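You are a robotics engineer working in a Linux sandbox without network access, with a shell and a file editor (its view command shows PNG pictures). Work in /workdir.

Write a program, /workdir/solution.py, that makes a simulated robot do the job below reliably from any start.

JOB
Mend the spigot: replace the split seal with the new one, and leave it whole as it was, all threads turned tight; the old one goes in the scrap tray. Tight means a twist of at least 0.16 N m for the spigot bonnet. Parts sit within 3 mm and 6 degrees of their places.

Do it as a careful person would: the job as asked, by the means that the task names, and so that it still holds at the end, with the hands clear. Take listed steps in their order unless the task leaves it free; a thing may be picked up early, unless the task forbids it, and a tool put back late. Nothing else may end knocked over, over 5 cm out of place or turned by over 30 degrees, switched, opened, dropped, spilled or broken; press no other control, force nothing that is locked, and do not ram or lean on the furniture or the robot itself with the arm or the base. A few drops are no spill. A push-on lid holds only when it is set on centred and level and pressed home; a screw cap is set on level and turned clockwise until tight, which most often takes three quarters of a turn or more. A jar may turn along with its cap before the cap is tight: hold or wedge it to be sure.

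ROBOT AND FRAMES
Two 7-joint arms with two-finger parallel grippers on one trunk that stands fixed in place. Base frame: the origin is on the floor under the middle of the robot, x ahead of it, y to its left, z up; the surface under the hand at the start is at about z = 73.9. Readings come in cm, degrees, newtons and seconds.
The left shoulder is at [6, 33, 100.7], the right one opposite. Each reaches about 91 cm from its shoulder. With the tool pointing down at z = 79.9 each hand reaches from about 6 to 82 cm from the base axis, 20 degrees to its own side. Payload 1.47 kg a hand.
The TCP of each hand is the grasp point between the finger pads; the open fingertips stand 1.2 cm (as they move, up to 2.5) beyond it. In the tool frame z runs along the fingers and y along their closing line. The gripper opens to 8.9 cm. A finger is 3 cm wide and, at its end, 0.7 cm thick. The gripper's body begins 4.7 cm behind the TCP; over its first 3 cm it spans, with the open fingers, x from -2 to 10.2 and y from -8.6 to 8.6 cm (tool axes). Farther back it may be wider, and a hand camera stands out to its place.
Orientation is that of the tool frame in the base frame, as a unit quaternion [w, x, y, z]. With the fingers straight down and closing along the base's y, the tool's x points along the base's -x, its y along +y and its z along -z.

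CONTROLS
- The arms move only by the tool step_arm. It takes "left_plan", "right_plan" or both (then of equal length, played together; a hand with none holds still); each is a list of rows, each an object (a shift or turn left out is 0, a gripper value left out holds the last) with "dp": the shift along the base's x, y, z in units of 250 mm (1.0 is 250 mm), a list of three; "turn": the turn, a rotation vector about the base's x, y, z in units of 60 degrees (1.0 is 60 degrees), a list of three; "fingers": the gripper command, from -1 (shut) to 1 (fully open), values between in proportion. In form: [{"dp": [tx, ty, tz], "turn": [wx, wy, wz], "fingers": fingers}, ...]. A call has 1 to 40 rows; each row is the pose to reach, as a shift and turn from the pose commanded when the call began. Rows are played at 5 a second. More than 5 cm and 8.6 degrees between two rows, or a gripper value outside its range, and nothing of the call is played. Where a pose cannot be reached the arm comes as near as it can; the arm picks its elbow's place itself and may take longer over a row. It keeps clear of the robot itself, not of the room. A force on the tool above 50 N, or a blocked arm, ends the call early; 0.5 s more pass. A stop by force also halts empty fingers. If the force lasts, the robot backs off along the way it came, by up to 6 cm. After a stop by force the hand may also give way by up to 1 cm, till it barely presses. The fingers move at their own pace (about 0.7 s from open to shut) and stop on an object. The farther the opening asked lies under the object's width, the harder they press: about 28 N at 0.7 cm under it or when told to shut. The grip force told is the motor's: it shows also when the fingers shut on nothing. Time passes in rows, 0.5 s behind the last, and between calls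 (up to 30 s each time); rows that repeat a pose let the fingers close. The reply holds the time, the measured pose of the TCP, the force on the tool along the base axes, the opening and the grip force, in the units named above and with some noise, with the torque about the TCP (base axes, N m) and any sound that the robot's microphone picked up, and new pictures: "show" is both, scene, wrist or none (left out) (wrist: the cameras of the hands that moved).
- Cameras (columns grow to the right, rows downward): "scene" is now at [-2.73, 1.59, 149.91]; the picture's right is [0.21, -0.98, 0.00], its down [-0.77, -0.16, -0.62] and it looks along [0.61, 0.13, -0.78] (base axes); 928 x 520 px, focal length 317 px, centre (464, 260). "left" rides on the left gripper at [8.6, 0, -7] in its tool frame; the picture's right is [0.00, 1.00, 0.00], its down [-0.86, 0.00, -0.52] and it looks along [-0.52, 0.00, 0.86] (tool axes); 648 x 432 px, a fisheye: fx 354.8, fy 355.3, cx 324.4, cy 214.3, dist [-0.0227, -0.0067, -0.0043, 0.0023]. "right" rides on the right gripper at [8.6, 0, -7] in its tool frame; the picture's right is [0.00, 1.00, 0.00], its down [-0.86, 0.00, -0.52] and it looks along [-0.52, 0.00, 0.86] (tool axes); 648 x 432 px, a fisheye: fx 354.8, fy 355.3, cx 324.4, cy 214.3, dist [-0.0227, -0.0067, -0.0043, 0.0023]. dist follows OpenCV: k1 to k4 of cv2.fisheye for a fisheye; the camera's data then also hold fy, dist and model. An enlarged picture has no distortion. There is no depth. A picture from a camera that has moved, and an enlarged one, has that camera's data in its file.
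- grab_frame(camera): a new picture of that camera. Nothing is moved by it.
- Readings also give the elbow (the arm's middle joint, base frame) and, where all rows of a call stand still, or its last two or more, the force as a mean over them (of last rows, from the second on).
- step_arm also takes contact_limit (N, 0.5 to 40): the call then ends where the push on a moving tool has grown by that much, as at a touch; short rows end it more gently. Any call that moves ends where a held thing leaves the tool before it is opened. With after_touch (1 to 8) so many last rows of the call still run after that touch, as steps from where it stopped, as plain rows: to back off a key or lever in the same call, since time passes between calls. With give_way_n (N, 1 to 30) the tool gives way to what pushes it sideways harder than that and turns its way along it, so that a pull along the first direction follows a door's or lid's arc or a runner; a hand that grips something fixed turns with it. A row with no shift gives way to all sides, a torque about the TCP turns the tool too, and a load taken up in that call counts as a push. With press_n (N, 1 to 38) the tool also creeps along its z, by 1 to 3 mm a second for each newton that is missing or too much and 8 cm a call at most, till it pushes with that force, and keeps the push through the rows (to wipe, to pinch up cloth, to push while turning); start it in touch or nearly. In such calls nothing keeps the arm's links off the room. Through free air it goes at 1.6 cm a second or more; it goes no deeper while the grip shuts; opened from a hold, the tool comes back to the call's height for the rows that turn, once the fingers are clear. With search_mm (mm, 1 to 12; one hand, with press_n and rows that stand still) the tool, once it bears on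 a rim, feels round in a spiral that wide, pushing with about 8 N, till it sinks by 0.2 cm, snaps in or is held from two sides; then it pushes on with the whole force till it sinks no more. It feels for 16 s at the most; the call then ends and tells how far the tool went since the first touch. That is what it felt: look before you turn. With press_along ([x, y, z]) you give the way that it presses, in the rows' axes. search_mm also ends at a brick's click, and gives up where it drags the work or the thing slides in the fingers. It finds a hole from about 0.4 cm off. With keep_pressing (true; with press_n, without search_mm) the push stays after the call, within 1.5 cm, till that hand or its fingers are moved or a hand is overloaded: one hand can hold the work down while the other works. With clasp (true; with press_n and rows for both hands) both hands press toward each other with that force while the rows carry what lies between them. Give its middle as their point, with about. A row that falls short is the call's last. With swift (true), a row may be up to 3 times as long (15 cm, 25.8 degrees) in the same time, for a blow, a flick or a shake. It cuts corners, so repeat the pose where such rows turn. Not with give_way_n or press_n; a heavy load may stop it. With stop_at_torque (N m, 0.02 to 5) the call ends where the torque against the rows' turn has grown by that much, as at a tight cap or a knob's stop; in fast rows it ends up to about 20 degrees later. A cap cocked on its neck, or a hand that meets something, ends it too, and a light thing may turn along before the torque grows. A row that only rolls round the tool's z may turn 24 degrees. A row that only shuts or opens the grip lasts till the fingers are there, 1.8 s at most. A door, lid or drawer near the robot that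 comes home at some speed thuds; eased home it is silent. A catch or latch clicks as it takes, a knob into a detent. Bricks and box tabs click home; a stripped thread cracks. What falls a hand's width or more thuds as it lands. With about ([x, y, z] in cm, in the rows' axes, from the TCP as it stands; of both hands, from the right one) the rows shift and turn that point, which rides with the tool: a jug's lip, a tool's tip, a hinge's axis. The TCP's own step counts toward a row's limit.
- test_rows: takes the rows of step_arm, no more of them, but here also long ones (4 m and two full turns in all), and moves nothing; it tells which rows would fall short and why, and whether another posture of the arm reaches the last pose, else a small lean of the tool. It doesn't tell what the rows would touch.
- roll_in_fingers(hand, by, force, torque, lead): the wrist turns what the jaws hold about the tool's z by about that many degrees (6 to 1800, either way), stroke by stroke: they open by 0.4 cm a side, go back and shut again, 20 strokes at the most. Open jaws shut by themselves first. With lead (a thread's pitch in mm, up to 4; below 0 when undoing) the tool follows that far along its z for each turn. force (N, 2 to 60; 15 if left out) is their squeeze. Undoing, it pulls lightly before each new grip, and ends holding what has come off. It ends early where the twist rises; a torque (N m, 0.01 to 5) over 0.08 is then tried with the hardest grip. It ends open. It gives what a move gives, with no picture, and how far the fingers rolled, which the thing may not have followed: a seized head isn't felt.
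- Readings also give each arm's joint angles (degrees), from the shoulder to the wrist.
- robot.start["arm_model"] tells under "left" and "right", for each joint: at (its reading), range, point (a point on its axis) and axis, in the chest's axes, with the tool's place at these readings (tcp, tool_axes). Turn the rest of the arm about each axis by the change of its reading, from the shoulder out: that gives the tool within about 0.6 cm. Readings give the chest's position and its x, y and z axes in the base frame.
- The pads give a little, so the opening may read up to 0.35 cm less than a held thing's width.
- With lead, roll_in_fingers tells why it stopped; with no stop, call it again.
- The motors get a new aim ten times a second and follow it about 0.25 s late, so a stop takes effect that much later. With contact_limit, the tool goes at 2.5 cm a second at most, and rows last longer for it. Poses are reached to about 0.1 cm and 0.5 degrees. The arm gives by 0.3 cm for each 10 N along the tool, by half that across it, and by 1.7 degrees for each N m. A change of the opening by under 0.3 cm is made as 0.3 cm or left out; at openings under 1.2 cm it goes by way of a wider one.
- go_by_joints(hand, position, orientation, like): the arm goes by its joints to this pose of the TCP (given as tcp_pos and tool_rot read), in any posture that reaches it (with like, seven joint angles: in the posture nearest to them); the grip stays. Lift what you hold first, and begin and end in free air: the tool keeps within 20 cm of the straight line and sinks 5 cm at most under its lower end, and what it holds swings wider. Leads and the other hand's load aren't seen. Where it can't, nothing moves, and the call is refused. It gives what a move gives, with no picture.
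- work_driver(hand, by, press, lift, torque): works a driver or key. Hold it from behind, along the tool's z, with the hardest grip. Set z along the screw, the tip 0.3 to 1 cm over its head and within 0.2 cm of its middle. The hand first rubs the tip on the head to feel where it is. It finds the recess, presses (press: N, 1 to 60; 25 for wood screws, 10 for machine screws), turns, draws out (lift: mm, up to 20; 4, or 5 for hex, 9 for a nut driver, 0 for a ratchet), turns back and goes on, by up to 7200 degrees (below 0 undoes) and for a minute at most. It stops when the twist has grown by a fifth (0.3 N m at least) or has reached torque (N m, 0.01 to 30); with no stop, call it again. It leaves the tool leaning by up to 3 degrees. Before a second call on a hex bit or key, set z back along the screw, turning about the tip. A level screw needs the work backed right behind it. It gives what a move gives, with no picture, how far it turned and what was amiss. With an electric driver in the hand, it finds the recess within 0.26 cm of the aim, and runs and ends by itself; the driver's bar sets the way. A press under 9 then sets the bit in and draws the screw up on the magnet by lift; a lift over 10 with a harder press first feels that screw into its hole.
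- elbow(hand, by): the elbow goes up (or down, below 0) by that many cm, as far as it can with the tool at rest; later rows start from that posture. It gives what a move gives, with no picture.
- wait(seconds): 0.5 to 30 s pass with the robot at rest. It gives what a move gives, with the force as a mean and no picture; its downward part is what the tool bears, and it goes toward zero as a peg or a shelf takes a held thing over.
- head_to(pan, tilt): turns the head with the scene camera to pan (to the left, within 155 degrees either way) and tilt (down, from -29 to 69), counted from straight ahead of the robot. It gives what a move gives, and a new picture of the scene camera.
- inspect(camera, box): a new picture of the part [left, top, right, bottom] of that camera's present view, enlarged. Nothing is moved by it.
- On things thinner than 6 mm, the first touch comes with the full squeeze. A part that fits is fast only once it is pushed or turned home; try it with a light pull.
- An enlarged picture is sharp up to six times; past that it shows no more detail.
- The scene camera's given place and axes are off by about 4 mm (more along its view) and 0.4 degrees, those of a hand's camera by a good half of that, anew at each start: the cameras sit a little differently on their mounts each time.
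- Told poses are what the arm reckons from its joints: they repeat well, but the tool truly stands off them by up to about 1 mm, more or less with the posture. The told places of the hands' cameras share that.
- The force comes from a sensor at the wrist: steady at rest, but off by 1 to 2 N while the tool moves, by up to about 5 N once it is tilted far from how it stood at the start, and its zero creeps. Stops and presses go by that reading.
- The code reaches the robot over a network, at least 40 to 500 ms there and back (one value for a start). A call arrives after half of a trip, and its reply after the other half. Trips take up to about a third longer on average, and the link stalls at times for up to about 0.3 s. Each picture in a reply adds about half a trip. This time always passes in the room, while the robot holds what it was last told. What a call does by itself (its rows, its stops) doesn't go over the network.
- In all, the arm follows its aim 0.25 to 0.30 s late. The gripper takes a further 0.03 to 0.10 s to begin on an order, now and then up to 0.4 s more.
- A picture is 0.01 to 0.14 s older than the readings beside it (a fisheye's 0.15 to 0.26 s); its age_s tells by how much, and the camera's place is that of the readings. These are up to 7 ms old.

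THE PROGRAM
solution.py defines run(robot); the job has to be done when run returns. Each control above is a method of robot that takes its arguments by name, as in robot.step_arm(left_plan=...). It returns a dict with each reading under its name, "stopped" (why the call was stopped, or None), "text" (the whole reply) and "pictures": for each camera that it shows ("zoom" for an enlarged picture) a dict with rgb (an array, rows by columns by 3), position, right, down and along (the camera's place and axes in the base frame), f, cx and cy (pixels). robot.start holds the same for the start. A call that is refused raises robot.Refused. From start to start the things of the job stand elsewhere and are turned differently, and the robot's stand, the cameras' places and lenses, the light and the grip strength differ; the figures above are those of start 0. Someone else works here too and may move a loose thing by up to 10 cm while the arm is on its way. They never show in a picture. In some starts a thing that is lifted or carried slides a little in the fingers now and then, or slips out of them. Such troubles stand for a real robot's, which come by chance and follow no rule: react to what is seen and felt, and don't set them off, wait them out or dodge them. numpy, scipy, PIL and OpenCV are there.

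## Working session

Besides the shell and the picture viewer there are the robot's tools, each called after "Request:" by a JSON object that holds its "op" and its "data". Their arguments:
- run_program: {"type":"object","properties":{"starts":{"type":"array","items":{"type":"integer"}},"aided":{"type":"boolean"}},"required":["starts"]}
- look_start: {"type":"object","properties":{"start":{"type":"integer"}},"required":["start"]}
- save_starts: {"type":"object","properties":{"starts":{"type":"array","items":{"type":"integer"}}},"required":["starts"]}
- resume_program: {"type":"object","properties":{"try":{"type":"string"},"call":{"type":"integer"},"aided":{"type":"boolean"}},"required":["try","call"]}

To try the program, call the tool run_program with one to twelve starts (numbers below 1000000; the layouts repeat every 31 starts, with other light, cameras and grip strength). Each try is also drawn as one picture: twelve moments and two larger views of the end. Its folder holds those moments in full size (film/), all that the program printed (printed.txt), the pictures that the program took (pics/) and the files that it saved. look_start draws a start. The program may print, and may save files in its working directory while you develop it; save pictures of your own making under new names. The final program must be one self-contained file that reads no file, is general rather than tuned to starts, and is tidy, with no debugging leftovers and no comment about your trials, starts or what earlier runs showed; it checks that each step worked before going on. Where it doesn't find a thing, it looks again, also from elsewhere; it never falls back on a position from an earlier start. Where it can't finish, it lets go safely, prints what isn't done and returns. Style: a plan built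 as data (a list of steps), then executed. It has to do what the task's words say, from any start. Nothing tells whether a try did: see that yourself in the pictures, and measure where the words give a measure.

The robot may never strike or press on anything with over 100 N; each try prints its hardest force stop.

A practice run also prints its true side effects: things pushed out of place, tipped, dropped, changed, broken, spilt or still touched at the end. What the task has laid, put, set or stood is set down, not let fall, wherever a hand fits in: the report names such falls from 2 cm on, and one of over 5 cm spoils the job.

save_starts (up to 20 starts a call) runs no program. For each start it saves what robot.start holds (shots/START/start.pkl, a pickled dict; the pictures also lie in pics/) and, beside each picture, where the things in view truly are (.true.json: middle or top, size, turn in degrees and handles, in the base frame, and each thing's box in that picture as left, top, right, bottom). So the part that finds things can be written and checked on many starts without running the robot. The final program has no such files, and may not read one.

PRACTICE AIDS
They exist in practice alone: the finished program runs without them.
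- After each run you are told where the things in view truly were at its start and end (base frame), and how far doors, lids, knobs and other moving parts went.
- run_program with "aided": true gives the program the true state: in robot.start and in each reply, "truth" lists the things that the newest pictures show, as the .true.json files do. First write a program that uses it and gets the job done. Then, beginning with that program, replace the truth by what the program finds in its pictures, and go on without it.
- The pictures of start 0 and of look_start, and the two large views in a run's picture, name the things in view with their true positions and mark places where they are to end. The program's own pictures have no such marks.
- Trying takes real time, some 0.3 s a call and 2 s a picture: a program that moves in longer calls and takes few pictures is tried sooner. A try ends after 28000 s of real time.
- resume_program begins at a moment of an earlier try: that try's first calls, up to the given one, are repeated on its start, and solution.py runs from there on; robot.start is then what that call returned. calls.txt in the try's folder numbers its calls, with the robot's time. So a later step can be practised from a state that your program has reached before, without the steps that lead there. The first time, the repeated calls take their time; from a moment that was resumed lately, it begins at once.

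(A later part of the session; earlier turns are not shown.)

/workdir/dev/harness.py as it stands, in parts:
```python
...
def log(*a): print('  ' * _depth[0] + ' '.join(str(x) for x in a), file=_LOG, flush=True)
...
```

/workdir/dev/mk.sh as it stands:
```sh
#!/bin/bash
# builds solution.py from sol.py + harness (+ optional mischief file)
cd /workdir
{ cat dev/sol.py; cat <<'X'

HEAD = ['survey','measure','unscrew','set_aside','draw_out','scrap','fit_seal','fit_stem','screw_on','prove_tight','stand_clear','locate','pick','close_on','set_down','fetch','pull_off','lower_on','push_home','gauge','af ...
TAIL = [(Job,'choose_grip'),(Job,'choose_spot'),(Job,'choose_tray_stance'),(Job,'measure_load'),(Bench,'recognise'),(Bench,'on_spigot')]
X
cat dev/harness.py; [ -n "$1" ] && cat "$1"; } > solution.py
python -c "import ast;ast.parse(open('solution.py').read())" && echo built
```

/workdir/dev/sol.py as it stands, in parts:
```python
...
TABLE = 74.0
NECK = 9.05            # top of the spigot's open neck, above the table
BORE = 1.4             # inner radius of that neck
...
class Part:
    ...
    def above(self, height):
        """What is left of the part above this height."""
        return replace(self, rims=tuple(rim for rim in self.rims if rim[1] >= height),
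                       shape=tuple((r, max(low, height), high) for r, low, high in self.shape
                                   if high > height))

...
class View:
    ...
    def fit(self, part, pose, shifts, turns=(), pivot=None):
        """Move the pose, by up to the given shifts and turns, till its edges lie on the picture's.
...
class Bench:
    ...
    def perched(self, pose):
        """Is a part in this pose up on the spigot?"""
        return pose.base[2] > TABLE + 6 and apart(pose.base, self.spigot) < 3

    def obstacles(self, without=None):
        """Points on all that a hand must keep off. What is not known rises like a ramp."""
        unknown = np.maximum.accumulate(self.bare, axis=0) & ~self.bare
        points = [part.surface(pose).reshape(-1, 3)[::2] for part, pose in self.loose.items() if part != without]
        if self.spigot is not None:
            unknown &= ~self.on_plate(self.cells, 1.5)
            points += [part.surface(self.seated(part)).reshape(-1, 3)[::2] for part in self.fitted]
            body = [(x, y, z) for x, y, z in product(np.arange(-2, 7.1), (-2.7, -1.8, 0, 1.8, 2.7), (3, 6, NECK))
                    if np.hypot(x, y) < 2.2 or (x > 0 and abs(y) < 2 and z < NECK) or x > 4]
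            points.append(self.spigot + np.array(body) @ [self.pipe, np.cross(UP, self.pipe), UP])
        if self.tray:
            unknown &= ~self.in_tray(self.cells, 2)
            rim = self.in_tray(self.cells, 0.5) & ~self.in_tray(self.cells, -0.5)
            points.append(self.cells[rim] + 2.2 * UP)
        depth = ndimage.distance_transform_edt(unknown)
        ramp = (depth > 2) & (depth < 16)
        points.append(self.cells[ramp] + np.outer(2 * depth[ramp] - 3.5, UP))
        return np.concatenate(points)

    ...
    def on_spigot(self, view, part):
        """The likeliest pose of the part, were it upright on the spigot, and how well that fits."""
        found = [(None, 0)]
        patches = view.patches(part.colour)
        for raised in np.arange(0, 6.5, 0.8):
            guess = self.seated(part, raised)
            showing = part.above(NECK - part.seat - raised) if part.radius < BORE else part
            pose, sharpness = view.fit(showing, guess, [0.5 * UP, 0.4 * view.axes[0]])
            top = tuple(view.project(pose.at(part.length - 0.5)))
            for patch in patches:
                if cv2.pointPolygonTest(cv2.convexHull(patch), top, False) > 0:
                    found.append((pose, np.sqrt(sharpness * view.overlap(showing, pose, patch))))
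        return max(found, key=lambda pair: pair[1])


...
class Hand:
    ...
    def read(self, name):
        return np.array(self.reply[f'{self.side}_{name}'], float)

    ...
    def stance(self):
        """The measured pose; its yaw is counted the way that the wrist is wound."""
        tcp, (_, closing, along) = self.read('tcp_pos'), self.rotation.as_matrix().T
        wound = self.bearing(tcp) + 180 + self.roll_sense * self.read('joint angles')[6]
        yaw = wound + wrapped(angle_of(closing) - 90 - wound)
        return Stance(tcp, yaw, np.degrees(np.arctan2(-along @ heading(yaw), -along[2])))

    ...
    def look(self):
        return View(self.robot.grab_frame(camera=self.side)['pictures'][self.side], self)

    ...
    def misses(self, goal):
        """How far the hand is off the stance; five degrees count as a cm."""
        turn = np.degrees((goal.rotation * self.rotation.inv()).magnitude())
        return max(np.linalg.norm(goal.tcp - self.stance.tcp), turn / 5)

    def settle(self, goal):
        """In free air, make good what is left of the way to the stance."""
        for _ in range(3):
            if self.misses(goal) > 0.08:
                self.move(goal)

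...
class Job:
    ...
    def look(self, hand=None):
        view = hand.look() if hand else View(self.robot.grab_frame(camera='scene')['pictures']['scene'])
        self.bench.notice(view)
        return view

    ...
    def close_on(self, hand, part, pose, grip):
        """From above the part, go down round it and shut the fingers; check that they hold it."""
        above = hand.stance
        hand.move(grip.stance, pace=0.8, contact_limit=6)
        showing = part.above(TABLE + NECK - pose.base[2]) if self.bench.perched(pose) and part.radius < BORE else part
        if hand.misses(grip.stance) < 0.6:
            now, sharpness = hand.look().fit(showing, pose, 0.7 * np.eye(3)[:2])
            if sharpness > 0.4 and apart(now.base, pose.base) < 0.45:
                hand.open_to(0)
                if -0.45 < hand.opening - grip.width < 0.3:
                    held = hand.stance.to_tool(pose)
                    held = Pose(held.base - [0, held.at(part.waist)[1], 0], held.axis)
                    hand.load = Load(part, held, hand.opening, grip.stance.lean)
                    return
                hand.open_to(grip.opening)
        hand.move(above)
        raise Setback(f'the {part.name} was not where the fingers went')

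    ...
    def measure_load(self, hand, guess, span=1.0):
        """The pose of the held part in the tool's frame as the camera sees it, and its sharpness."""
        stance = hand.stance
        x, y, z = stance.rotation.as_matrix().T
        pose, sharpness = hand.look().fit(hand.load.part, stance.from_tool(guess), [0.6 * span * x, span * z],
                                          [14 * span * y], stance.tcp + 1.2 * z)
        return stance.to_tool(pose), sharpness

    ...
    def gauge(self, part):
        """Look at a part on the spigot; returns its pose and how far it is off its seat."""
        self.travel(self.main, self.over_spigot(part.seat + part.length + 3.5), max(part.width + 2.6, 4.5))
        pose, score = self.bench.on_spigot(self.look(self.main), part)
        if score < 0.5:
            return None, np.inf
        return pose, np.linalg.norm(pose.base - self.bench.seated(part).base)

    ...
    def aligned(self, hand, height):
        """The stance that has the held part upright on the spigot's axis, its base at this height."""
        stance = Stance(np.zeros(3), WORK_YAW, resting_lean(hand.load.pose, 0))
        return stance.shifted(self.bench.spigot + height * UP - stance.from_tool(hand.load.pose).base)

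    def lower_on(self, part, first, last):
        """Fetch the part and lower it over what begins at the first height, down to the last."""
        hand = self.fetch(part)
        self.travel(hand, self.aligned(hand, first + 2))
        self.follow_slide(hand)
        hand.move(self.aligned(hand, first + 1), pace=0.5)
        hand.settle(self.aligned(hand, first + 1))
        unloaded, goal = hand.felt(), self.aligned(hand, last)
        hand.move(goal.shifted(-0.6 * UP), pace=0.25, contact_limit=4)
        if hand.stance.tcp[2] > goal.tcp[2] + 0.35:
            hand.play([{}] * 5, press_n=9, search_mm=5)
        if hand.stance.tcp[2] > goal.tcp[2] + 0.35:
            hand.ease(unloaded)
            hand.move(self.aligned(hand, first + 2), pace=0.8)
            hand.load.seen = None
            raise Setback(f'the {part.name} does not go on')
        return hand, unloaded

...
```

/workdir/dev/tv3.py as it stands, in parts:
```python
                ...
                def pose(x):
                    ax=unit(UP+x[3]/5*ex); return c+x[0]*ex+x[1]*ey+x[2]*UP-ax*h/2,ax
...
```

View /tmp/a.png

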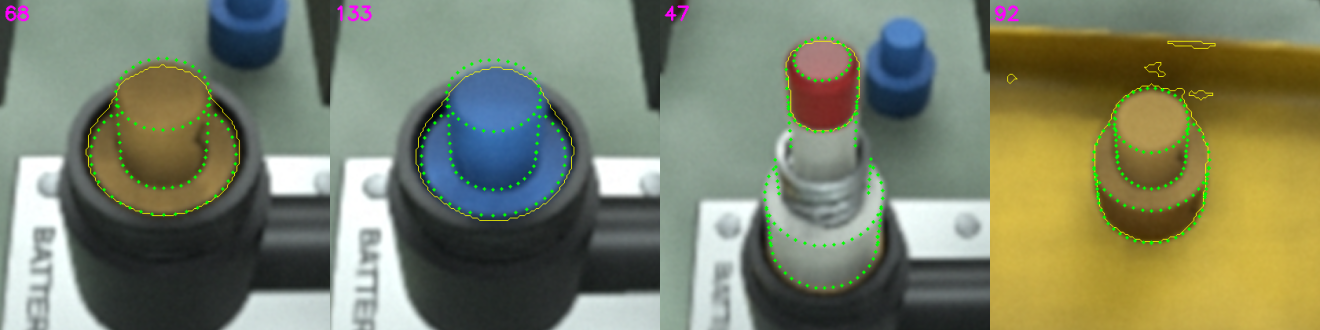

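```bash
cd /workdir && python - <<'E'
p='/workdir/dev/sol.py'; s=open(p).read()
def rep(a,b):
    global s
    assert s.count(a)==1,(s.count(a),a)
    s=s.replace(a,b)
rep('''            showing = part.above(NECK - part.seat - raised) if part.radius < BORE else part
''','''            showing = self.showing(part, guess)
''')
rep('''        showing = part.above(TABLE + NECK - pose.base[2]) if self.bench.perched(pose) and part.radius < BORE else part
        if hand.misses(grip.stance) < 0.6:
            now, sharpness = hand.look().fit(showing, pose, 0.7 * np.eye(3)[:2])
''','''        if hand.misses(grip.stance) < 0.6:
            now, sharpness = hand.look().fit(self.bench.showing(part, pose), pose, 0.7 * np.eye(3)[:2])
''')
rep('''    def obstacles(self, without=None):''','''    def showing(self, part, pose):
        """The portion of a part in this pose that the spigot's neck does not hide."""
        sunk = self.perched(pose) and part.radius < BORE
        return part.above(TABLE + NECK - 0.5 - pose.base[2]) if sunk else part

    def obstacles(self, without=None):''')
rep('''    def settle(self, goal):
        """In free air, make good what is left of the way to the stance."""
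        for _ in range(3):
            if self.misses(goal) > 0.08:''','''    def settle(self, goal, within=0.16):
        """In free air, make good what is left of the way to the stance."""
        for _ in range(4):
            if self.misses(goal) > within:''')
rep("hand.settle(self.aligned(hand, first + 1))","hand.settle(self.aligned(hand, first + 1), within=0.08)")
open(p,'w').write(s)
E
cat > dev/sm.py <<'E'
# compact summary of the logs of a run
import sys,re,glob,numpy as np
for d in sorted(glob.glob('/workdir/runs/%s_start*'%sys.argv[1]),key=lambda d:int(d.split('start')[-1])):
    L=open(d+'/log.txt').read().split('\n'); n='0'; out=[]; sp=[]; errs=[]; F=0; ml=[]; T=[]
    for l in L:
        l=l.strip(); m=re.match(r'#(\d+)',l)
        if m:
            n=m.group(1); f=re.search(r'F=\[([^\]]*)\] T=(\S+)',l)
            if f: F=max(F,np.linalg.norm(eval(f.group(1)))); T.append(float(f.group(2)))
            if 'go_b' in l or 'search_mm' in l or 'head' in l[:12]: out.append(l[:14]+('search' if 'search_mm' in l else ''))
        if l.startswith(('!!','REFUSED','MISCHIEF')): out.append('#%s %s'%(n,l[:110]))
        m=re.match(r'= gauge.*\), (\S+)\)',l)
        m=re.match(r'= on_spigot (.*?) \(P\(\[.*\), (\S+)\)',l)
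        if m: sp.append(m.group(2)[1:])
        m=re.match(r'= measure_load.*\), (\S+)\)',l)
        if m: ml.append(float(m.group(1)))
        m=re.match(r'= (recognise|gauge).*err \[(.*?)\]',l)
        if m: errs.append(np.array(m.group(2).split(),float))
        if l.startswith('END'): end=l
    e=np.abs(errs).max(axis=0) if errs else ''
    print(d.split('/')[-1],end.split(';')[0][4:],'pipe',end.split('pipe')[1].split(']')[0],'] Fmax %.0f Tmax %.2f'%(F,max(T)),'err',e,'spig',' '.join(sp[:14]),'load min %.2f'%min(ml,default=0))
    for o in out[:int(sys.argv[2]) if len(sys.argv)>2 else 8]: print('     ',o)
E
cat > dev/lg.py <<'E'
# lg.py RUN FROM TO: part of a log, shortened
import sys,re
L=open('/workdir/runs/%s/log.txt'%sys.argv[1]).read().split('\n'); a,b=int(sys.argv[2]),int(sys.argv[3]); n=0; fl=sys.argv[4] if len(sys.argv)>4 else ''
for l in L:
    m=re.match(r'\s*#(\d+)',l)
    if m: n=int(m.group(1))
    if a<=n<=b:
        if 'q' in fl and m and 'stopped' not in l: continue
        if 'j' not in fl: l=re.sub(r' j=\[[^]]*\]','',l)
        l=re.sub(r' t=\d+','',l.strip()).replace('step l ','').replace(', ',' ').replace('l=-0','l=0').replace("{'stopped': 'stopped in row",'STOP').replace("'contact_limit': ",'cl')
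        l=re.sub(r'\(left hand\): the force on the tool changed by as much.*','touch',l); l=re.sub(r'  +',' ',l); l=re.sub(r' \(\d\.\ds\)','',l)
        print(l[:170])
E
dev/mk.sh
```

```text
built
```

Request:
{"op": "run_program", "data": {"starts": [0,1,2,3,4,7,8,10,13,15,18,21], "aided": true}}

```text
start 0: the program ran to its end; ended at 544 s after 218 calls; force stops 0; side effects: none; picture: runs/016_start0/film.png
truly, at the start (base frame, cm): new seal middle [52.5, 8.3, 75.9], turned -60.0 degrees; spigot stem middle [65.0, 10.0, 85.9], turned -90.0 degrees; spigot bonnet middle [65.0, 10.0, 84.4], turned -90.0 degrees; scrap top [50.7, -4.1, 74.4], turned 83.0 degrees; scrap tray middle [50.7, -4.1, 75.1], turned 83.0 degrees
truly, at the end (base frame, cm): spigot stem middle [65.0, 10.0, 85.9], turned -102.0 degrees; spigot bonnet middle [65.0, 10.0, 84.4], turned 94.0 degrees; split seal middle [51.1, -4.1, 76.3], turned -180.0 degrees; scrap top [50.7, -4.1, 74.4], turned 83.0 degrees; portion wheel middle [47.2, 63.0, 76.1], turned -90.0 degrees; dispenser knob middle [58.9, 63.9, 76.2], turned -90.0 degrees; granola name card middle [65.5, 63.9, 76.1], turned -90.0 degrees; portion wheel middle [47.2, 71.5, 76.1], turned -90.0 degrees; dispenser knob middle [58.9, 71.5, 76.2], turned -90.0 degrees; wheel chute middle [73.5, 62.5, 77.3], turned -90.0 degrees; drying rest middle [60.0, 71.5, 74.9], turned -90.0 degrees; almonds name card middle [65.5, 71.5, 76.1], turned -90.0 degrees
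Setback: the stem does not stand in its place.
The spigot is mended.
calls 218 time 544 cpu 7

start 1: the program ran to its end; ended at 716 s after 253 calls; force stops 0; side effects: none; picture: runs/016_start1/film.png
truly, at the start (base frame, cm): new seal middle [61.2, 2.2, 75.9], turned -151.0 degrees; spigot stem middle [70.0, 10.0, 85.9], turned -90.0 degrees; spigot bonnet middle [70.0, 10.0, 84.4], turned -90.0 degrees; scrap top [67.2, -9.2, 74.4], turned -86.0 degrees
truly, at the end (base frame, cm): spigot stem middle [70.0, 10.0, 85.9], turned -89.0 degrees; spigot bonnet middle [70.0, 10.0, 84.4], turned -88.0 degrees; split seal middle [67.5, -9.3, 76.3], turned 3.0 degrees; scrap top [67.2, -9.2, 74.4], turned -86.0 degrees; portion wheel middle [52.2, 63.0, 76.1], turned -90.0 degrees; dispenser knob middle [63.9, 63.9, 76.2], turned -90.0 degrees; portion wheel middle [52.2, 71.5, 76.1], turned -90.0 degrees; granola name card middle [70.5, 63.9, 76.1], turned -90.0 degrees; dispenser knob middle [63.9, 71.5, 76.2], turned -90.0 degrees; drying rest middle [65.0, 71.5, 74.9], turned -90.0 degrees
Setback: the split seal does not come off.
Setback: the bonnet did not run down its thread.
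The spigot is mended.
calls 253 time 716 cpu 7

start 2: the program ran to its end; ended at 463 s after 181 calls; force stops 0; side effects: none; picture: runs/016_start2/film.png
truly, at the start (base frame, cm): new seal middle [63.1, 1.4, 75.9], turned 91.0 degrees; spigot stem middle [65.0, 15.0, 85.9], turned -90.0 degrees; spigot bonnet middle [65.0, 15.0, 84.4], turned -90.0 degrees; scrap top [77.4, -2.6, 74.4], turned -82.0 degrees
truly, at the end (base frame, cm): spigot stem middle [65.1, 15.1, 85.9], turned -90.0 degrees; spigot bonnet middle [65.0, 15.0, 84.4], turned 91.0 degrees; split seal middle [78.7, -2.3, 76.3], turned 0.0 degrees; scrap top [77.5, -2.7, 74.4], turned -82.0 degrees; portion wheel middle [47.2, 68.0, 76.1], turned -90.0 degrees; dispenser knob middle [58.9, 68.9, 76.2], turned -90.0 degrees; granola name card middle [65.5, 68.9, 76.1], turned -90.0 degrees; portion wheel middle [47.2, 76.5, 76.1], turned -90.0 degrees; dispenser knob middle [58.9, 76.5, 76.2], turned -90.0 degrees; wheel chute middle [73.5, 67.5, 77.3], turned -90.0 degrees
The spigot is mended.
calls 181 time 462 cpu 5

start 3: the program ran to its end; ended at 431 s after 176 calls; force stops 0; side effects: none; picture: runs/016_start3/film.png
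truly, at the start (base frame, cm): new seal middle [48.3, 25.1, 75.9], turned -135.0 degrees; spigot stem middle [60.0, 20.0, 85.9], turned -90.0 degrees; spigot bonnet middle [60.0, 20.0, 84.4], turned -90.0 degrees; scrap top [59.3, 5.6, 74.4], turned -81.0 degrees; scrap tray middle [59.3, 5.6, 75.1], turned -81.0 degrees
truly, at the end (base frame, cm): spigot stem middle [60.0, 20.0, 85.9], turned -90.0 degrees; spigot bonnet middle [60.0, 20.0, 84.4], turned 92.0 degrees; split seal middle [59.7, 5.8, 76.3], turned -165.0 degrees; scrap top [59.3, 5.6, 74.4], turned -81.0 degrees; portion wheel middle [42.2, 73.0, 76.1], turned -90.0 degrees; dispenser knob middle [53.9, 73.9, 76.2], turned -90.0 degrees; granola name card middle [60.5, 73.9, 76.1], turned -90.0 degrees; wheel chute middle [68.5, 72.5, 77.3], turned -90.0 degrees
The spigot is mended.
calls 176 time 430 cpu 6

start 4: the program ran to its end; ended at 451 s after 180 calls; force stops 0; side effects: none; picture: runs/016_start4/film.png
truly, at the start (base frame, cm): new seal middle [63.8, 5.9, 75.9], turned -170.0 degrees; spigot stem middle [70.0, 20.0, 85.9], turned -90.0 degrees; spigot bonnet middle [70.0, 20.0, 84.4], turned -90.0 degrees; scrap top [59.8, -4.8, 74.4], turned -163.0 degrees; scrap tray middle [59.8, -4.8, 75.1], turned -163.0 degrees
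truly, at the end (base frame, cm): spigot stem middle [70.0, 20.0, 85.9], turned -90.0 degrees; spigot bonnet middle [70.0, 20.0, 84.4], turned 93.0 degrees; split seal middle [59.7, -4.5, 76.3], turned -75.0 degrees; scrap top [59.8, -4.9, 74.4], turned -163.0 degrees; portion wheel middle [52.2, 73.0, 76.1], turned -90.0 degrees; dispenser knob middle [63.9, 73.9, 76.2], turned -90.0 degrees
The spigot is mended.
calls 180 time 451 cpu 5

start 7: the program ran to its end; ended at 501 s after 192 calls; force stops 0; side effects: none; picture: runs/016_start7/film.png
truly, at the start (base frame, cm): new seal middle [72.8, -5.9, 75.9], turned 153.0 degrees; spigot stem middle [60.0, 5.0, 85.9], turned -90.0 degrees; spigot bonnet middle [60.0, 5.0, 84.4], turned -90.0 degrees; scrap top [55.9, -20.3, 74.4], turned -123.0 degrees; scrap tray middle [55.9, -20.3, 75.1], turned -123.0 degrees
truly, at the end (base frame, cm): spigot stem middle [60.1, 5.0, 85.9], turned -120.0 degrees; spigot bonnet middle [60.0, 5.0, 84.4], turned 90.0 degrees; split seal middle [56.0, -20.3, 76.3], turned -30.0 degrees; scrap top [55.9, -20.3, 74.4], turned -123.0 degrees; dispenser knob middle [53.9, 58.9, 76.2], turned -90.0 degrees; portion wheel middle [42.2, 58.0, 76.1], turned -90.0 degrees; granola name card middle [60.5, 58.9, 76.1], turned -90.0 degrees; dispenser knob middle [53.9, 66.5, 76.2], turned -90.0 degrees; portion wheel middle [42.2, 66.5, 76.1], turned -90.0 degrees; wheel chute middle [68.5, 57.5, 77.3], turned -90.0 degrees; almonds name card middle [60.5, 66.5, 76.1], turned -90.0 degrees; drying rest middle [55.0, 66.5, 74.9], turned -90.0 degrees; scrap tray middle [55.9, -20.3, 75.1], turned -123.0 degrees; wheel chute middle [68.5, 66.5, 77.3],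 turned -90.0 degrees; dispenser knob middle [53.9, 74.1, 76.2], turned -90.0 degrees
Setback: the stem slipped out of the fingers.
The spigot is mended.
calls 192 time 500 cpu 6

start 8: the program ran to its end; ended at 454 s after 186 calls; force stops 0; side effects: none; picture: runs/016_start8/film.png
truly, at the start (base frame, cm): new seal middle [62.7, -3.6, 75.9], turned -76.0 degrees; spigot stem middle [60.0, 20.0, 85.9], turned -90.0 degrees; spigot bonnet middle [60.0, 20.0, 84.4], turned -90.0 degrees; scrap top [46.4, -4.3, 74.4], turned -172.0 degrees; scrap tray middle [46.4, -4.3, 75.1], turned -172.0 degrees
truly, at the end (base frame, cm): spigot stem middle [60.0, 19.9, 85.9], turned -88.0 degrees; spigot bonnet middle [60.0, 20.0, 84.4], turned 92.0 degrees; split seal middle [46.1, -4.6, 76.3], turned -75.0 degrees; scrap top [46.5, -4.4, 74.4], turned -172.0 degrees; portion wheel middle [42.2, 73.0, 76.1], turned -90.0 degrees; dispenser knob middle [53.9, 73.9, 76.2], turned -90.0 degrees; granola name card middle [60.5, 73.9, 76.1], turned -90.0 degrees; wheel chute middle [68.5, 72.5, 77.3], turned -90.0 degrees
Setback: the new seal was not where the fingers went.
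The spigot is mended.
calls 186 time 454 cpu 5

start 10: the program ran to its end; ended at 482 s after 194 calls; force stops 0; side effects: none; picture: runs/016_start10/film.png
truly, at the start (base frame, cm): new seal middle [59.4, -21.1, 75.9], turned 38.0 degrees; spigot stem middle [65.0, 10.0, 85.9], turned -90.0 degrees; spigot bonnet middle [65.0, 10.0, 84.4], turned -90.0 degrees; scrap top [53.6, -0.9, 74.4], turned 147.0 degrees; scrap tray middle [53.6, -0.9, 75.1], turned 147.0 degrees
truly, at the end (base frame, cm): spigot stem middle [65.0, 10.0, 85.9], turned -90.0 degrees; spigot bonnet middle [65.0, 10.0, 84.4], turned 99.0 degrees; split seal middle [53.6, -1.0, 76.3], turned -135.0 degrees; scrap top [53.7, -0.9, 74.4], turned 147.0 degrees; portion wheel middle [47.2, 63.0, 76.1], turned -90.0 degrees; dispenser knob middle [58.9, 63.9, 76.2], turned -90.0 degrees; granola name card middle [65.5, 63.9, 76.1], turned -90.0 degrees; portion wheel middle [47.2, 71.5, 76.1], turned -90.0 degrees; dispenser knob middle [58.9, 71.5, 76.2], turned -90.0 degrees; wheel chute middle [73.5, 62.5, 77.3], turned -90.0 degrees; drying rest middle [60.0, 71.5, 74.9], turned -90.0 degrees; almonds name card middle [65.5, 71.5, 76.1], turned -90.0 degrees
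The spigot is mended.
calls 194 time 482 cpu 6

start 13: the program ran to its end; ended at 293 s after 111 calls; force stops 0; side effects: bt bonnet is still touched; picture: runs/016_start13/film.png
truly, at the start (base frame, cm): new seal middle [40.5, -11.6, 75.9], turned -152.0 degrees; spigot stem middle [60.0, 0.0, 85.9], turned -90.0 degrees; spigot bonnet middle [60.0, 0.0, 84.4], turned -90.0 degrees; scrap top [60.1, -25.6, 74.4], turned 74.0 degrees
truly, at the end (base frame, cm): new seal middle [40.5, -11.6, 75.9], turned -152.0 degrees; spigot stem middle [60.0, 0.0, 85.9], turned -90.0 degrees; spigot bonnet middle [11.8, 6.3, 16.1], turned 75.0 degrees; scrap top [60.1, -25.6, 74.4], turned 74.0 degrees; dispenser knob middle [53.9, 53.9, 76.2], turned -90.0 degrees; portion wheel middle [42.2, 53.0, 76.1], turned -90.0 degrees; granola name card middle [60.5, 53.9, 76.1], turned -90.0 degrees; dispenser knob middle [53.9, 61.5, 76.2], turned -90.0 degrees; portion wheel middle [42.2, 61.5, 76.1], turned -90.0 degrees; wheel chute middle [68.5, 52.5, 77.3], turned -90.0 degrees; almonds name card middle [60.5, 61.5, 76.1], turned -90.0 degrees; drying rest middle [55.0, 61.5, 74.9], turned -90.0 degrees; dispenser knob middle [53.9, 69.1, 76.2], turned -90.0 degrees; scrap tray middle [60.1, -25.6, 75.1], turned 74.0 degrees; wheel chute middle [68.5, 61.5, 77.3], turned -90.0 degrees
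Setback: the bonnet slipped out of the fingers.
Not done: set the bonnet aside (the bonnet is nowhere to be seen); lift the stem out; set the stem aside; pull the split seal out; put the split seal in the scrap tray; push the new seal home; put the stem back; screw the bonnet on; check that the bonnet is tight.
calls 111 time 292 cpu 4

start 15: the program ran to its end; ended at 498 s after 205 calls; force stops 0; side effects: none; picture: runs/016_start15/film.png
truly, at the start (base frame, cm): new seal middle [71.7, 0.0, 75.9], turned 160.0 degrees; spigot stem middle [65.0, 10.0, 85.9], turned -90.0 degrees; spigot bonnet middle [65.0, 10.0, 84.4], turned -90.0 degrees; scrap top [63.4, -10.7, 74.4], turned -88.0 degrees
truly, at the end (base frame, cm): spigot stem middle [65.1, 10.0, 85.9], turned -91.0 degrees; spigot bonnet middle [65.0, 10.0, 84.4], turned 95.0 degrees; split seal middle [63.3, -10.8, 76.3], turned 0.0 degrees; scrap top [63.4, -10.8, 74.4], turned -88.0 degrees; portion wheel middle [47.2, 63.0, 76.1], turned -90.0 degrees; dispenser knob middle [58.9, 63.9, 76.2], turned -90.0 degrees; granola name card middle [65.5, 63.9, 76.1], turned -90.0 degrees; portion wheel middle [47.2, 71.5, 76.1], turned -90.0 degrees; dispenser knob middle [58.9, 71.5, 76.2], turned -90.0 degrees; wheel chute middle [73.5, 62.5, 77.3], turned -90.0 degrees; drying rest middle [60.0, 71.5, 74.9], turned -90.0 degrees; almonds name card middle [65.5, 71.5, 76.1], turned -90.0 degrees
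The spigot is mended.
calls 205 time 498 cpu 6

start 18: the program ran to its end; ended at 482 s after 195 calls; force stops 0; side effects: none; picture: runs/016_start18/film.png
truly, at the start (base frame, cm): new seal middle [63.7, -6.9, 75.9], turned -26.0 degrees; spigot stem middle [65.0, 10.0, 85.9], turned -90.0 degrees; spigot bonnet middle [65.0, 10.0, 84.4], turned -90.0 degrees; scrap top [50.1, -1.7, 74.4], turned -58.0 degrees; scrap tray middle [50.1, -1.7, 75.1], turned -58.0 degrees
truly, at the end (base frame, cm): spigot stem middle [65.0, 10.0, 85.9], turned -90.0 degrees; spigot bonnet middle [65.0, 10.0, 84.4], turned 96.0 degrees; split seal middle [50.4, -1.5, 76.3], turned -150.0 degrees; scrap top [50.1, -1.7, 74.4], turned -58.0 degrees; portion wheel middle [47.2, 63.0, 76.1], turned -90.0 degrees; dispenser knob middle [58.9, 63.9, 76.2], turned -90.0 degrees; granola name card middle [65.5, 63.9, 76.1], turned -90.0 degrees; portion wheel middle [47.2, 71.5, 76.1], turned -90.0 degrees; dispenser knob middle [58.9, 71.5, 76.2], turned -90.0 degrees; wheel chute middle [73.5, 62.5, 77.3], turned -90.0 degrees; drying rest middle [60.0, 71.5, 74.9], turned -90.0 degrees; almonds name card middle [65.5, 71.5, 76.1], turned -90.0 degrees
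The spigot is mended.
calls 195 time 482 cpu 5

start 21: the program ran to its end; ended at 492 s after 176 calls; force stops 0; side effects: none; picture: runs/016_start21/film.png
truly, at the start (base frame, cm): new seal middle [54.7, -22.5, 75.9], turned 84.0 degrees; spigot stem middle [55.0, 0.0, 85.9], turned -90.0 degrees; spigot bonnet middle [55.0, 0.0, 84.4], turned -90.0 degrees; scrap top [56.6, -13.6, 74.4], turned 11.0 degrees; scrap tray middle [56.6, -13.6, 75.1], turned 11.0 degrees
truly, at the end (base frame, cm): new seal middle [55.1, 0.0, 82.5], turned 83.0 degrees; spigot stem middle [55.0, 0.0, 85.9], turned -89.0 degrees; spigot bonnet middle [55.0, 0.0, 84.4], turned 94.0 degrees; split seal middle [56.8, -14.2, 76.3], turned -75.0 degrees; scrap top [56.6, -13.5, 74.4], turned 11.0 degrees; dispenser knob middle [48.9, 53.9, 76.2], turned -90.0 degrees; granola name card middle [55.5, 53.9, 76.1], turned -90.0 degrees; portion wheel middle [37.2, 53.0, 76.1], turned -90.0 degrees; wheel chute middle [63.5, 52.5, 77.3], turned -90.0 degrees; dispenser knob middle [48.9, 61.5, 76.2], turned -90.0 degrees; almonds name card middle [55.5, 61.5, 76.1], turned -90.0 degrees; drying rest middle [50.0, 61.5, 74.9], turned -90.0 degrees; portion wheel middle [37.2, 61.5, 76.1], turned -90.0 degrees; wheel chute middle [63.5, 61.5, 77.3], turned -90.0 degrees; dispenser knob middle [48.9, 69.1, 76.2], turned -90.0 degrees
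The spigot is mended.
calls 176 time 491 cpu 6
```

```bash
cd /workdir && python dev/sm.py 016
```

```text
016_start0 218 calls pipe  [1.   0.09 0.   ] Fmax 23 Tmax 0.24 err [0.06 0.06 0.11] spig .83 .84 .79 .79 .46 .86 .86 .84 .84 .83 load min 0.64
      #141 !! fit_stem Setback the stem does not stand in its place
016_start1 253 calls pipe  [0.98 0.17 0.   ] Fmax 21 Tmax 0.28 err [0.1  0.08 0.37] spig .82 .84 .79 .80 .82 .83 .82 .83 .82 load min 0.61
      #99 !! pull_off Setback the split seal does not come off
      #212 !! screw_on Setback the bonnet did not run down its thread
016_start2 181 calls pipe  [0.98 0.17 0.   ] Fmax 23 Tmax 0.28 err [0.11 0.08 0.12] spig .83 .84 .79 .80 .83 .84 .84 load min 0.58
016_start3 176 calls pipe  [1.   0.09 0.   ] Fmax 23 Tmax 0.29 err [0.1  0.09 0.12] spig .80 .83 .75 .76 .83 .80 .80 load min 0.60
016_start4 180 calls pipe  [1.   0.09 0.   ] Fmax 24 Tmax 0.29 err [0.06 0.08 0.05] spig .82 .83 .79 .79 .83 .83 .83 load min 0.61
016_start7 192 calls pipe  [0.97 0.26 0.   ] Fmax 25 Tmax 0.28 err [0.23 0.39 0.08] spig .82 .78 .78 .80 .80 .81 .81 load min 0.55
      #50 !! set_down Slipped the stem slipped out of the fingers
016_start8 186 calls pipe  [1.   0.09 0.   ] Fmax 23 Tmax 0.29 err [0.14 0.21 0.24] spig .82 .85 .77 .80 .86 .83 .82 load min 0.53
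      #91 !! close_on Setback the new seal was not where the fingers went
      #142 step l t=search
016_start10 194 calls pipe  [1.   0.09 0.   ] Fmax 26 Tmax 0.28 err [0.05 0.12 0.09] spig .82 .84 .77 .77 .85 .81 .81 load min 0.51
016_start13 111 calls pipe  [0.98 0.17 0.   ] Fmax 3 Tmax 0.02 err [0.02 0.04 0.15] spig .79 .18 load min 0.00
      #29 !! set_down Slipped the bonnet slipped out of the fingers
      #51 head l t=1
      #62 head l t=2
      #74 head l t=2
      #86 head l t=2
      #98 head l t=2
      #110 head l t=
      #111 !! locate Missing the bonnet is nowhere to be seen
016_start15 205 calls pipe  [1. 0. 0. ] Fmax 26 Tmax 0.29 err [0.34 0.25 0.14] spig .83 .82 .79 .80 .84 .82 .83 load min 0.38
      #77 go_b l t=2
016_start18 195 calls pipe  [1. 0. 0. ] Fmax 22 Tmax 0.29 err [0.22 0.18 0.09] spig .82 .83 .78 .78 .83 .81 .82 load min 0.49
016_start21 176 calls pipe  [1. 0. 0. ] Fmax 26 Tmax 0.30 err [0.08 0.11 0.08] spig .81 .80 .73 .77 .80 .81 .81 load min 0.52
```

```bash
cd /workdir && python dev/lg.py 016_start13 22 42; echo; python dev/lg.py 016_start7 46 60; grep -n "left the tool" runs/013_start*/log.txt | cut -c1-330
```

```text
#22 step r p=[60.03 0.06 85.2] y=90 l=0 F=[3.1 0.7 0.1] T=0.02 o=4.40
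> back_off_thread right
#23 roll r p=[60.02 -0.0 85.98] y=31 l=-1 F=[0.0 -0.2 0.2] T=0.00 o=6.48 {'by': -1800 'lead': -3 'force': 30} {'fingers rolled': -841.0 'strokes': 6}
#24 roll r p=[59.99 -0.09 86.8] y=31 l=-1 F=[0.0 -0.2 0.0] T=-0.01 o=4.40 {'by': -1800 'lead': -3 'force': 30} {'stopped': 'it has come off its thread and is still held' 
> pull_off right
#25 step r p=[59.98 -0.09 86.78] y=31 l=-1 F=[0.0 -0.2 0.0] T=0.00 o=4.40
#26 step r p=[59.99 -0.1 87.17] y=31 l=-1 F=[-0.2 -0.1 0.0] T=-0.01 o=4.40
#27 step r p=[59.98 -0.05 87.61] y=31 l=-1 F=[0.0 0.0 -0.2] T=-0.01 o=4.40
#28 step r p=[59.98 -0.09 94.48] y=31 l=-1 F=[0.1 -0.1 0.1] T=-0.01 o=4.40
> set_aside bonnet
> set_down right .
= choose_spot bonnet C(2.0 right S([44. -0. 77.45] y90 l-0) w4.4)
#29 step r p=[52.79 -0.09 94.19] y=255 l=0 F=[0.1 -0.2 0.3] T=-0.01 o=0.00 STOP 19 (right hand): the held thing left the tool; the commanded pose is now the measured one'
!! set_down Slipped the bonnet slipped out of the fingers
> after_slip
#30 step r p=[52.77 -0.05 94.2] y=255 l=0 F=[0.1 -0.1 0.3] T=0.00 o=6.60 {'heard': 'thud'}
#31 wait l p=[48.01 45.03 106.0] y=50 l=0 F=[0.1 -0.2 0.1] T=0.00 o=8.88 {'seconds': 1.5}
> set_aside bonnet
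> locate bonnet
= choose_grip bonnet C(0.8 right S([52.79 -0.09 77.45] y0 l0) w4.4)
#32 step r p=[52.77 -0.05 94.2] y=255 l=0 F=[0.2 -0.1 0.2] T=0.00 o=7.00
#33 step r p=[52.79 -0.16 92.98] y=360 l=0 F=[-0.2 0.0 0.3] T=0.00 o=7.00
#34 step r p=[52.79 -0.1 85.95] y=0 l=0 F=[0.1 -0.1 0.3] T=0.00 o=7.00
#35 look right
= on_spigot bonnet (None 0)
= recognise bonnet None
= choose_grip bonnet C(0.0 right S([60. 0.04 88.32] y90 l0) w4.4)
#36 step r p=[52.78 -0.09 94.04] y=0 l=0 F=[0.1 0.2 0.1] T=0.00 o=7.00
#37 step r p=[56.65 -0.04 94.38] y=214 l=0 F=[-0.1 0.0 0.4] T=-0.01 o=7.00
#38 step r p=[60.03 0.1 94.76] y=90 l=0 F=[0.0 0.0 0.4] T=0.00 o=7.00
#39 look right
= on_spigot bonnet (P([60.01 0.04 82.89] [0. 0. 1.]) 0.18) err [48.21 -6.26 69.27] tilt 90
= recognise bonnet None
#40 look scene
#41 step r p=[60.04 0.09 94.77] y=90 l=0 F=[0.0 0.0 0.3] T=0.00 o=8.88
#42 step r p=[52.7 -0.16 100.96] y=80 l=0 F=[0.0 -0.1 0.5] T=0.00 o=8.88

#46 p=[60.03 4.95 87.51] y=90 l=0 F=[0.2 -0.1 0.7] T=0.00 o=1.79
#47 p=[60.01 4.95 87.91] y=90 l=0 F=[0.0 -0.1 0.4] T=0.00 o=1.79
#48 p=[59.97 4.97 88.32] y=90 l=0 F=[-0.1 -0.3 0.3] T=-0.01 o=1.79
#49 p=[60.07 4.95 91.07] y=90 l=0 F=[0.0 -0.1 0.4] T=-0.01 o=1.79
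> set_aside stem
> set_down left .
= choose_spot stem C(2.0 left S([56. 19.98 78.73] y90 l-0) w1.8)
#50 p=[56.81 16.77 91.07] y=90 l=0 F=[-0.1 -0.1 0.2] T=-0.01 o=0.00 STOP 6 (left hand): the held thing left the tool; the commanded pose is now the measured one' 'heard':
!! set_down Slipped the stem slipped out of the fingers
> after_slip
#51 p=[56.86 16.79 91.06] y=90 l=0 F=[0.0 -0.1 0.3] T=0.00 o=5.60
#52 wait l p=[56.86 16.79 91.06] y=90 l=0 F=[-0.2 0.0 0.4] T=0.00 o=5.60 {'seconds': 1.5}
> set_aside stem
> locate stem
= choose_grip stem C(0.1 left S([56.81 16.77 78.7 ] y75 l0) w1.8)
#53 p=[56.86 16.79 91.06] y=90 l=0 F=[-0.1 0.0 0.5] T=0.00 o=4.52
#54 p=[56.79 16.77 86.01] y=75 l=0 F=[0.1 0.0 0.5] T=0.01 o=4.52
#55 look left
= on_spigot stem (None 0)
= recognise stem P([57.98 13.07 74. ] [0. 0. 1.]) err [ 0.08 -0.03 0. ] tilt 0
= locate P([57.98 13.07 74. ] [0. 0. 1.]) err [ 0.08 -0.03 0. ] tilt 0
> draw_out split seal
> grip_fitted split seal
> gauge split seal
#56 p=[56.8 16.81 89.04] y=75 l=0 F=[-0.1 0.1 0.4] T=-0.01 o=4.52
#57 p=[60.03 4.87 88.98] y=90 l=0 F=[-0.1 0.1 0.6] T=0.00 o=4.52
#58 p=[59.96 5.01 87.91] y=90 l=0 F=[-0.2 0.2 0.6] T=0.01 o=4.52
#59 look left
= on_spigot split seal (P([60.05 4.97 80.55] [0. 0. 1.]) 0.78) err [ 0.05 -0.03 -0.05] tilt 0
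= gauge (P([60.05 4.97 80.55] [0. 0. 1.]) 0.05) err [ 0.05 -0.03 -0.05] tilt 0
> close_on left split seal P([60.03 4.97 80.55] [0. 0. 1.]) C(0.0 left S([60.03 4.97 85.65] y90 l0) w1.5)
#60 p=[60.07 4.91 85.64] y=90 l=0 F=[-0.2 0.1 0.6] T=0.00 o=4.52 {cl6}
runs/013_start13/log.txt:17:17 step_arm t=133.2 p=[48.02, 19.05, 92.98] yaw=90.3 F=[0.0, -0.2, 0.2] T=0.0 o=1.60 g=3 j=[30, -3, -12, 126, 0, 56, -71] HELD [ 0.4   0.02 16.08] tilt 0 {'stopped': 'stopped in row 10 (left hand): the held thing left the tool; the commanded pose is now the measured one', 'heard': 'thud', 'stopped in 
runs/013_start2/log.txt:26:26 step_arm t=150.7 p=[63.16, 40.25, 90.98] yaw=89.8 F=[0.0, 0.0, 0.1] T=0.0 o=0.00 g=21 j=[118, -68, -88, 91, -68, 91, -61] HELD [  7.67 -12.12  16.04] tilt 98 {'stopped': 'stopped in row 7 (left hand): the held thing left the tool; the commanded pose is now the measured one', 'heard': 'thud', 'stoppe
runs/013_start3/log.txt:86:82 step_arm t=246.7 p=[56.69, 25.37, 93.22] yaw=90.2 F=[0.2, -0.3, 0.4] T=-0.02 o=0.00 g=21 j=[65, 20, -63, 110, 20, 62, -95] HELD [-5.87  3.75 16.75] tilt 0 {'stopped': 'stopped in row 5 (left hand): the held thing left the tool; the commanded pose is now the measured one', 'heard': 'thud', 'stopped i
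```

View /workdir/runs/016_start13/film.png

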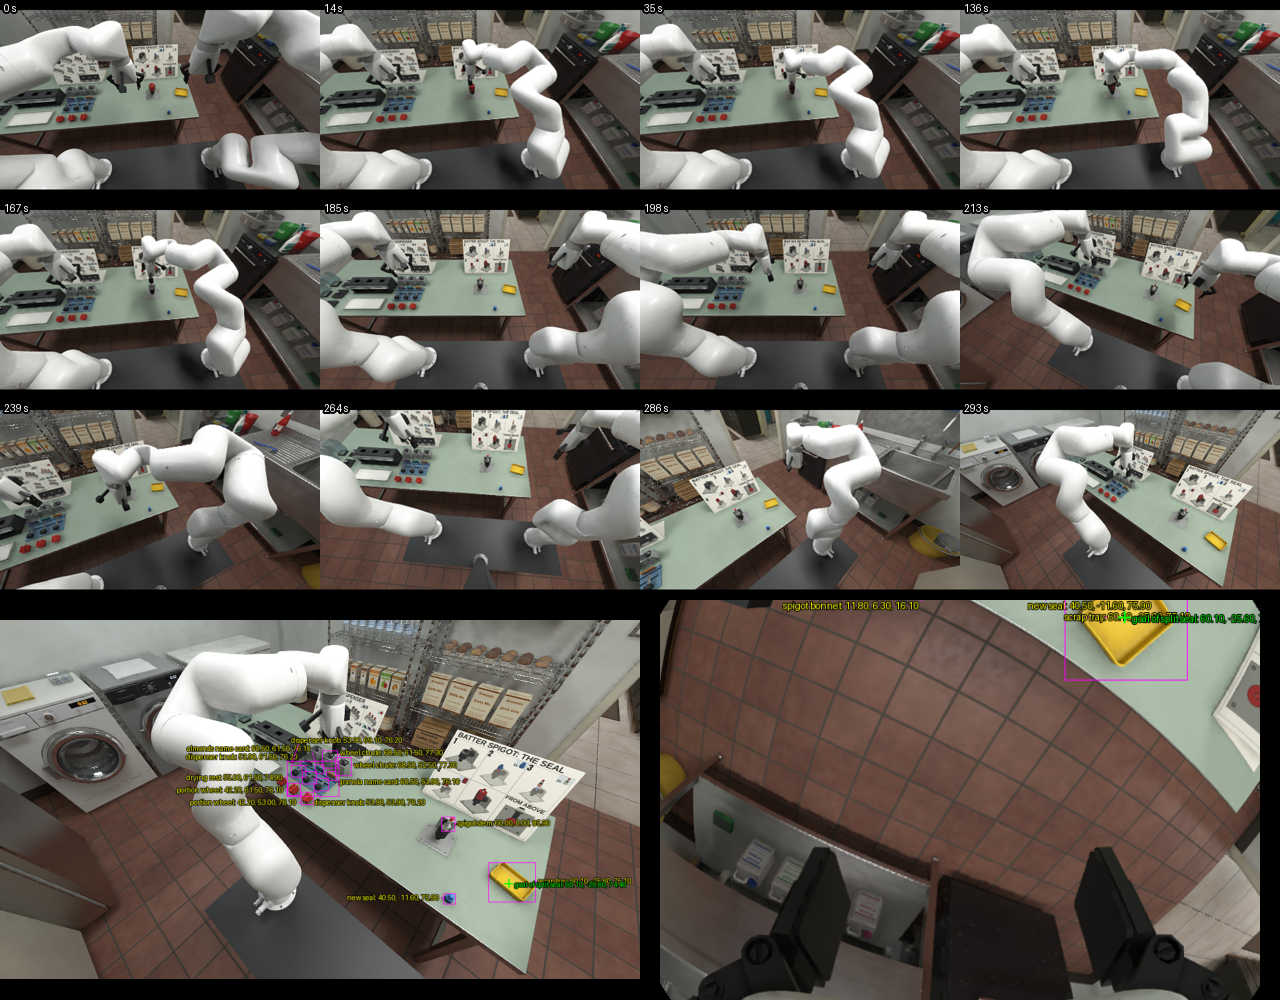

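```bash
cd /workdir && python dev/lg.py 016_start0 132 147; echo; python dev/lg.py 016_start1 72 104 | cut -c1-90 | awk 'NR<14 || NR>26'; echo;  python dev/lg.py 016_start1 203 213 j
```

```text
#132 look left
= measure_load stem (P([0.05 0. 4.77] [-0. -0. -1.]) 0.74) err [-0.01 -0.08 -0.01] tilt 0
#133 look left
= measure_load stem (P([0.01 0. 4.78] [-0. -0. -1.]) 0.71) err [-0.01 -0.04 -0.02] tilt 0
#134 p=[64.94 9.95 90.15] y=90 l=0 F=[0.1 0.9 0.1] T=-0.01 o=1.77
#135 p=[64.94 9.94 90.18] y=90 l=0 F=[0.1 1.0 0.1] T=-0.01 o=1.77
#136 p=[65.01 10.04 87.57] y=90 l=0 F=[0.2 1.1 0.4] T=-0.01 o=1.77 {cl4} STOP 13 touch
= lower_on (left [0.1 1. 0.1])
#137 p=[65.01 10.04 87.57] y=90 l=0 F=[-0.1 1.2 0.1] T=-0.01 o=3.91
#138 p=[64.96 10.04 90.11] y=90 l=0 F=[0.1 1.0 -0.1] T=-0.02 o=3.95
> gauge stem
#139 p=[64.94 10.03 90.08] y=90 l=0 F=[0.1 0.8 -0.1] T=-0.02 o=4.52
#140 p=[65.02 9.94 92.5] y=90 l=0 F=[0.1 0.9 0.1] T=-0.01 o=4.52
#141 look left
= on_spigot stem (P([65.01 9.95 82.84] [0. 0. 1.]) 0.46) err [ 0.01 -0.05 0.04] tilt 0
= gauge (None inf)
!! fit_stem Setback the stem does not stand in its place
> fit_stem stem
> lower_on stem 10.40 8.80
> fetch stem
> pick stem
> locate stem
= choose_grip stem C(0.0 left S([65.01 10.02 87.52] y90 l0) w1.8)
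#142 p=[64.98 9.98 94.01] y=90 l=0 F=[-0.1 1.0 -0.1] T=-0.01 o=4.56
#143 look left
= on_spigot stem (P([64.99 9.95 82.88] [0. 0. 1.]) 0.86) err [-0.01 -0.05 0.08] tilt 0
= recognise stem P([64.99 9.95 82.88] [0. 0. 1.]) err [-0.01 -0.05 0.08] tilt 0
= locate P([64.99 9.95 82.88] [0. 0. 1.]) err [-0.01 -0.05 0.08] tilt 0
= choose_grip stem C(0.0 left S([64.99 9.95 87.58] y90 l0) w1.8)
#144 look left
= on_spigot stem (P([64.96 9.95 82.88] [0. 0. 1.]) 0.86) err [-0.04 -0.05 0.08] tilt 0
= recognise stem P([64.96 9.95 82.88] [0. 0. 1.]) err [-0.04 -0.05 0.08] tilt 0
> close_on left stem P([64.96 9.95 82.88] [0. 0. 1.]) C(0.0 left S([64.96 9.95 87.58] y90 l0) w1.8)
#145 p=[65.01 10.01 87.58] y=90 l=0 F=[0.1 0.9 0.1] T=-0.01 o=4.52 {cl6}
#146 look left
#147 p=[65.01 10.0 87.6] y=90 l=0 F=[0.1 0.9 0.1] T=-0.01 o=1.77

#72 p=[70.12 10.02 87.87] y=90 l=0 F=[0.3 0.0 -0.2] T=0.00 o=1.55
#73 p=[70.22 10.07 88.28] y=90 l=0 F=[0.4 0.1 -0.8] T=0.00 o=1.55
#74 p=[70.22 10.06 88.53] y=90 l=0 F=[0.2 0.1 -0.4] T=0.00 o=1.55
#75 p=[70.32 10.05 88.95] y=90 l=0 F=[0.2 0.1 -0.6] T=-0.01 o=1.55
#76 p=[70.29 10.05 89.38] y=90 l=0 F=[0.5 0.3 -0.4] T=0.00 o=1.55
#77 p=[70.33 10.18 89.77] y=90 l=0 F=[0.1 0.1 -0.1] T=0.00 o=1.55
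#78 p=[70.35 10.16 90.21] y=90 l=0 F=[0.4 0.3 -0.7] T=0.00 o=1.55
#79 p=[70.43 10.19 90.6] y=90 l=0 F=[0.7 0.1 -0.2] T=0.00 o=1.55
#80 p=[70.42 10.17 90.95] y=90 l=0 F=[0.4 0.2 -0.3] T=0.01 o=1.55
#81 p=[70.45 10.18 91.39] y=90 l=0 F=[-0.2 0.1 -0.4] T=0.01 o=1.53
#82 p=[70.54 10.17 91.75] y=90 l=0 F=[0.2 0.4 0.0] T=0.00 o=1.53
#83 p=[70.53 10.2 92.14] y=90 l=0 F=[0.6 0.1 -0.3] T=0.00 o=1.53
#84 p=[70.52 10.2 92.52] y=90 l=0 F=[0.5 -0.1 -0.5] T=0.00 o=1.53
#98 p=[71.12 10.44 94.65] y=90 l=0 F=[0.5 0.2 -0.2] T=0.01 o=1.53
#99 p=[71.12 10.45 94.53] y=90 l=0 F=[0.2 0.5 -0.5] T=0.00 o=1.53
!! pull_off Setback the split seal does not come off
> draw_out split seal
> pull_off left
#100 p=[71.12 10.45 94.53] y=90 l=0 F=[0.2 0.5 -0.5] T=0.00 o=1.53
#101 p=[71.16 10.42 94.89] y=90 l=0 F=[0.3 0.4 0.0] T=0.00 o=1.53
#102 p=[71.2 10.45 95.34] y=90 l=0 F=[0.1 0.0 -0.7] T=-0.01 o=1.53
#103 p=[71.07 10.45 95.33] y=90 l=0 F=[0.4 0.4 0.1] T=0.00 o=1.53
> scrap split seal
> set_down left .
= choose_tray_stance split seal C(2.8 left S([65.62 -9.04 79.68] y180 l20) w1.5)
#104 p=[65.64 -9.0 86.18] y=180 l=20 F=[0.5 0.3 -0.1] T=0.01 o=1.53

#203 look left
= on_spigot bonnet (P([69.98 10.05 81.81] [0. 0. 1.]) 0.82) err [-0.02 0.05 -0.11] tilt 0
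= gauge (P([69.98 10.05 81.81] [0. 0. 1.]) 0.06) err [-0.02 0.05 -0.11] tilt 0
> close_on left bonnet P([70.01 10.05 81.81] [0. 0. 1.]) C(0.0 left S([70.01 10.05 85.26] y90 l0) w4.4)
#204 p=[69.98 10.05 85.33] y=90 l=0 F=[0.3 0.7 0.5] T=0.00 o=6.96 j=[14 50 11 63 -9 68 -66] {cl6}
#205 look left
#206 p=[69.95 10.04 85.35] y=90 l=0 F=[-3.3 1.7 1.0] T=-0.01 o=4.40 j=[14 50 11 63 -9 68 -66]
> back_off_thread left
#207 roll l p=[69.97 10.06 86.33] y=330 l=0 F=[0.7 1.1 0.3] T=-0.01 o=6.48 j=[33 52 -25 61 20 72 161] {'by': -1800 'lead': -3 'force': 30} {'fingers rolled': -960.0 'stro
#208 roll l p=[69.98 10.07 87.01] y=330 l=0 F=[0.4 1.0 0.0] T=0.00 o=4.40 j=[33 51 -24 60 20 72 161] {'by': -1800 'lead': -3 'force': 30} {'stopped': 'it has come off its
> pull_off left
#209 p=[69.98 10.07 87.0] y=330 l=0 F=[0.3 1.1 -0.1] T=-0.01 o=4.40 j=[33 51 -24 60 20 72 161]
#210 p=[69.98 10.08 87.37] y=330 l=0 F=[0.7 1.4 -0.3] T=-0.01 o=4.40 j=[33 51 -24 60 20 73 161]
#211 p=[69.99 10.08 87.77] y=330 l=0 F=[0.7 1.3 -0.5] T=-0.01 o=4.40 j=[33 51 -24 60 20 73 161]
#212 p=[69.95 10.13 94.47] y=330 l=0 F=[0.5 1.0 -0.3] T=0.00 o=4.40 j=[31 50 -24 49 19 84 163]
!! screw_on Setback the bonnet did not run down its thread
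> screw_on
> lower_on bonnet 15.00 8.85
> fetch bonnet
> set_down left .
= choose_spot bonnet C(1.8 left S([56. 8. 77.45] y90 l-0) w4.4)
#213 p=[61.47 8.79 94.16] y=185 l=0 F=[1.0 1.5 0.0] T=-0.01 o=4.40 j=[24 28 -1 84 1 68 28]
```

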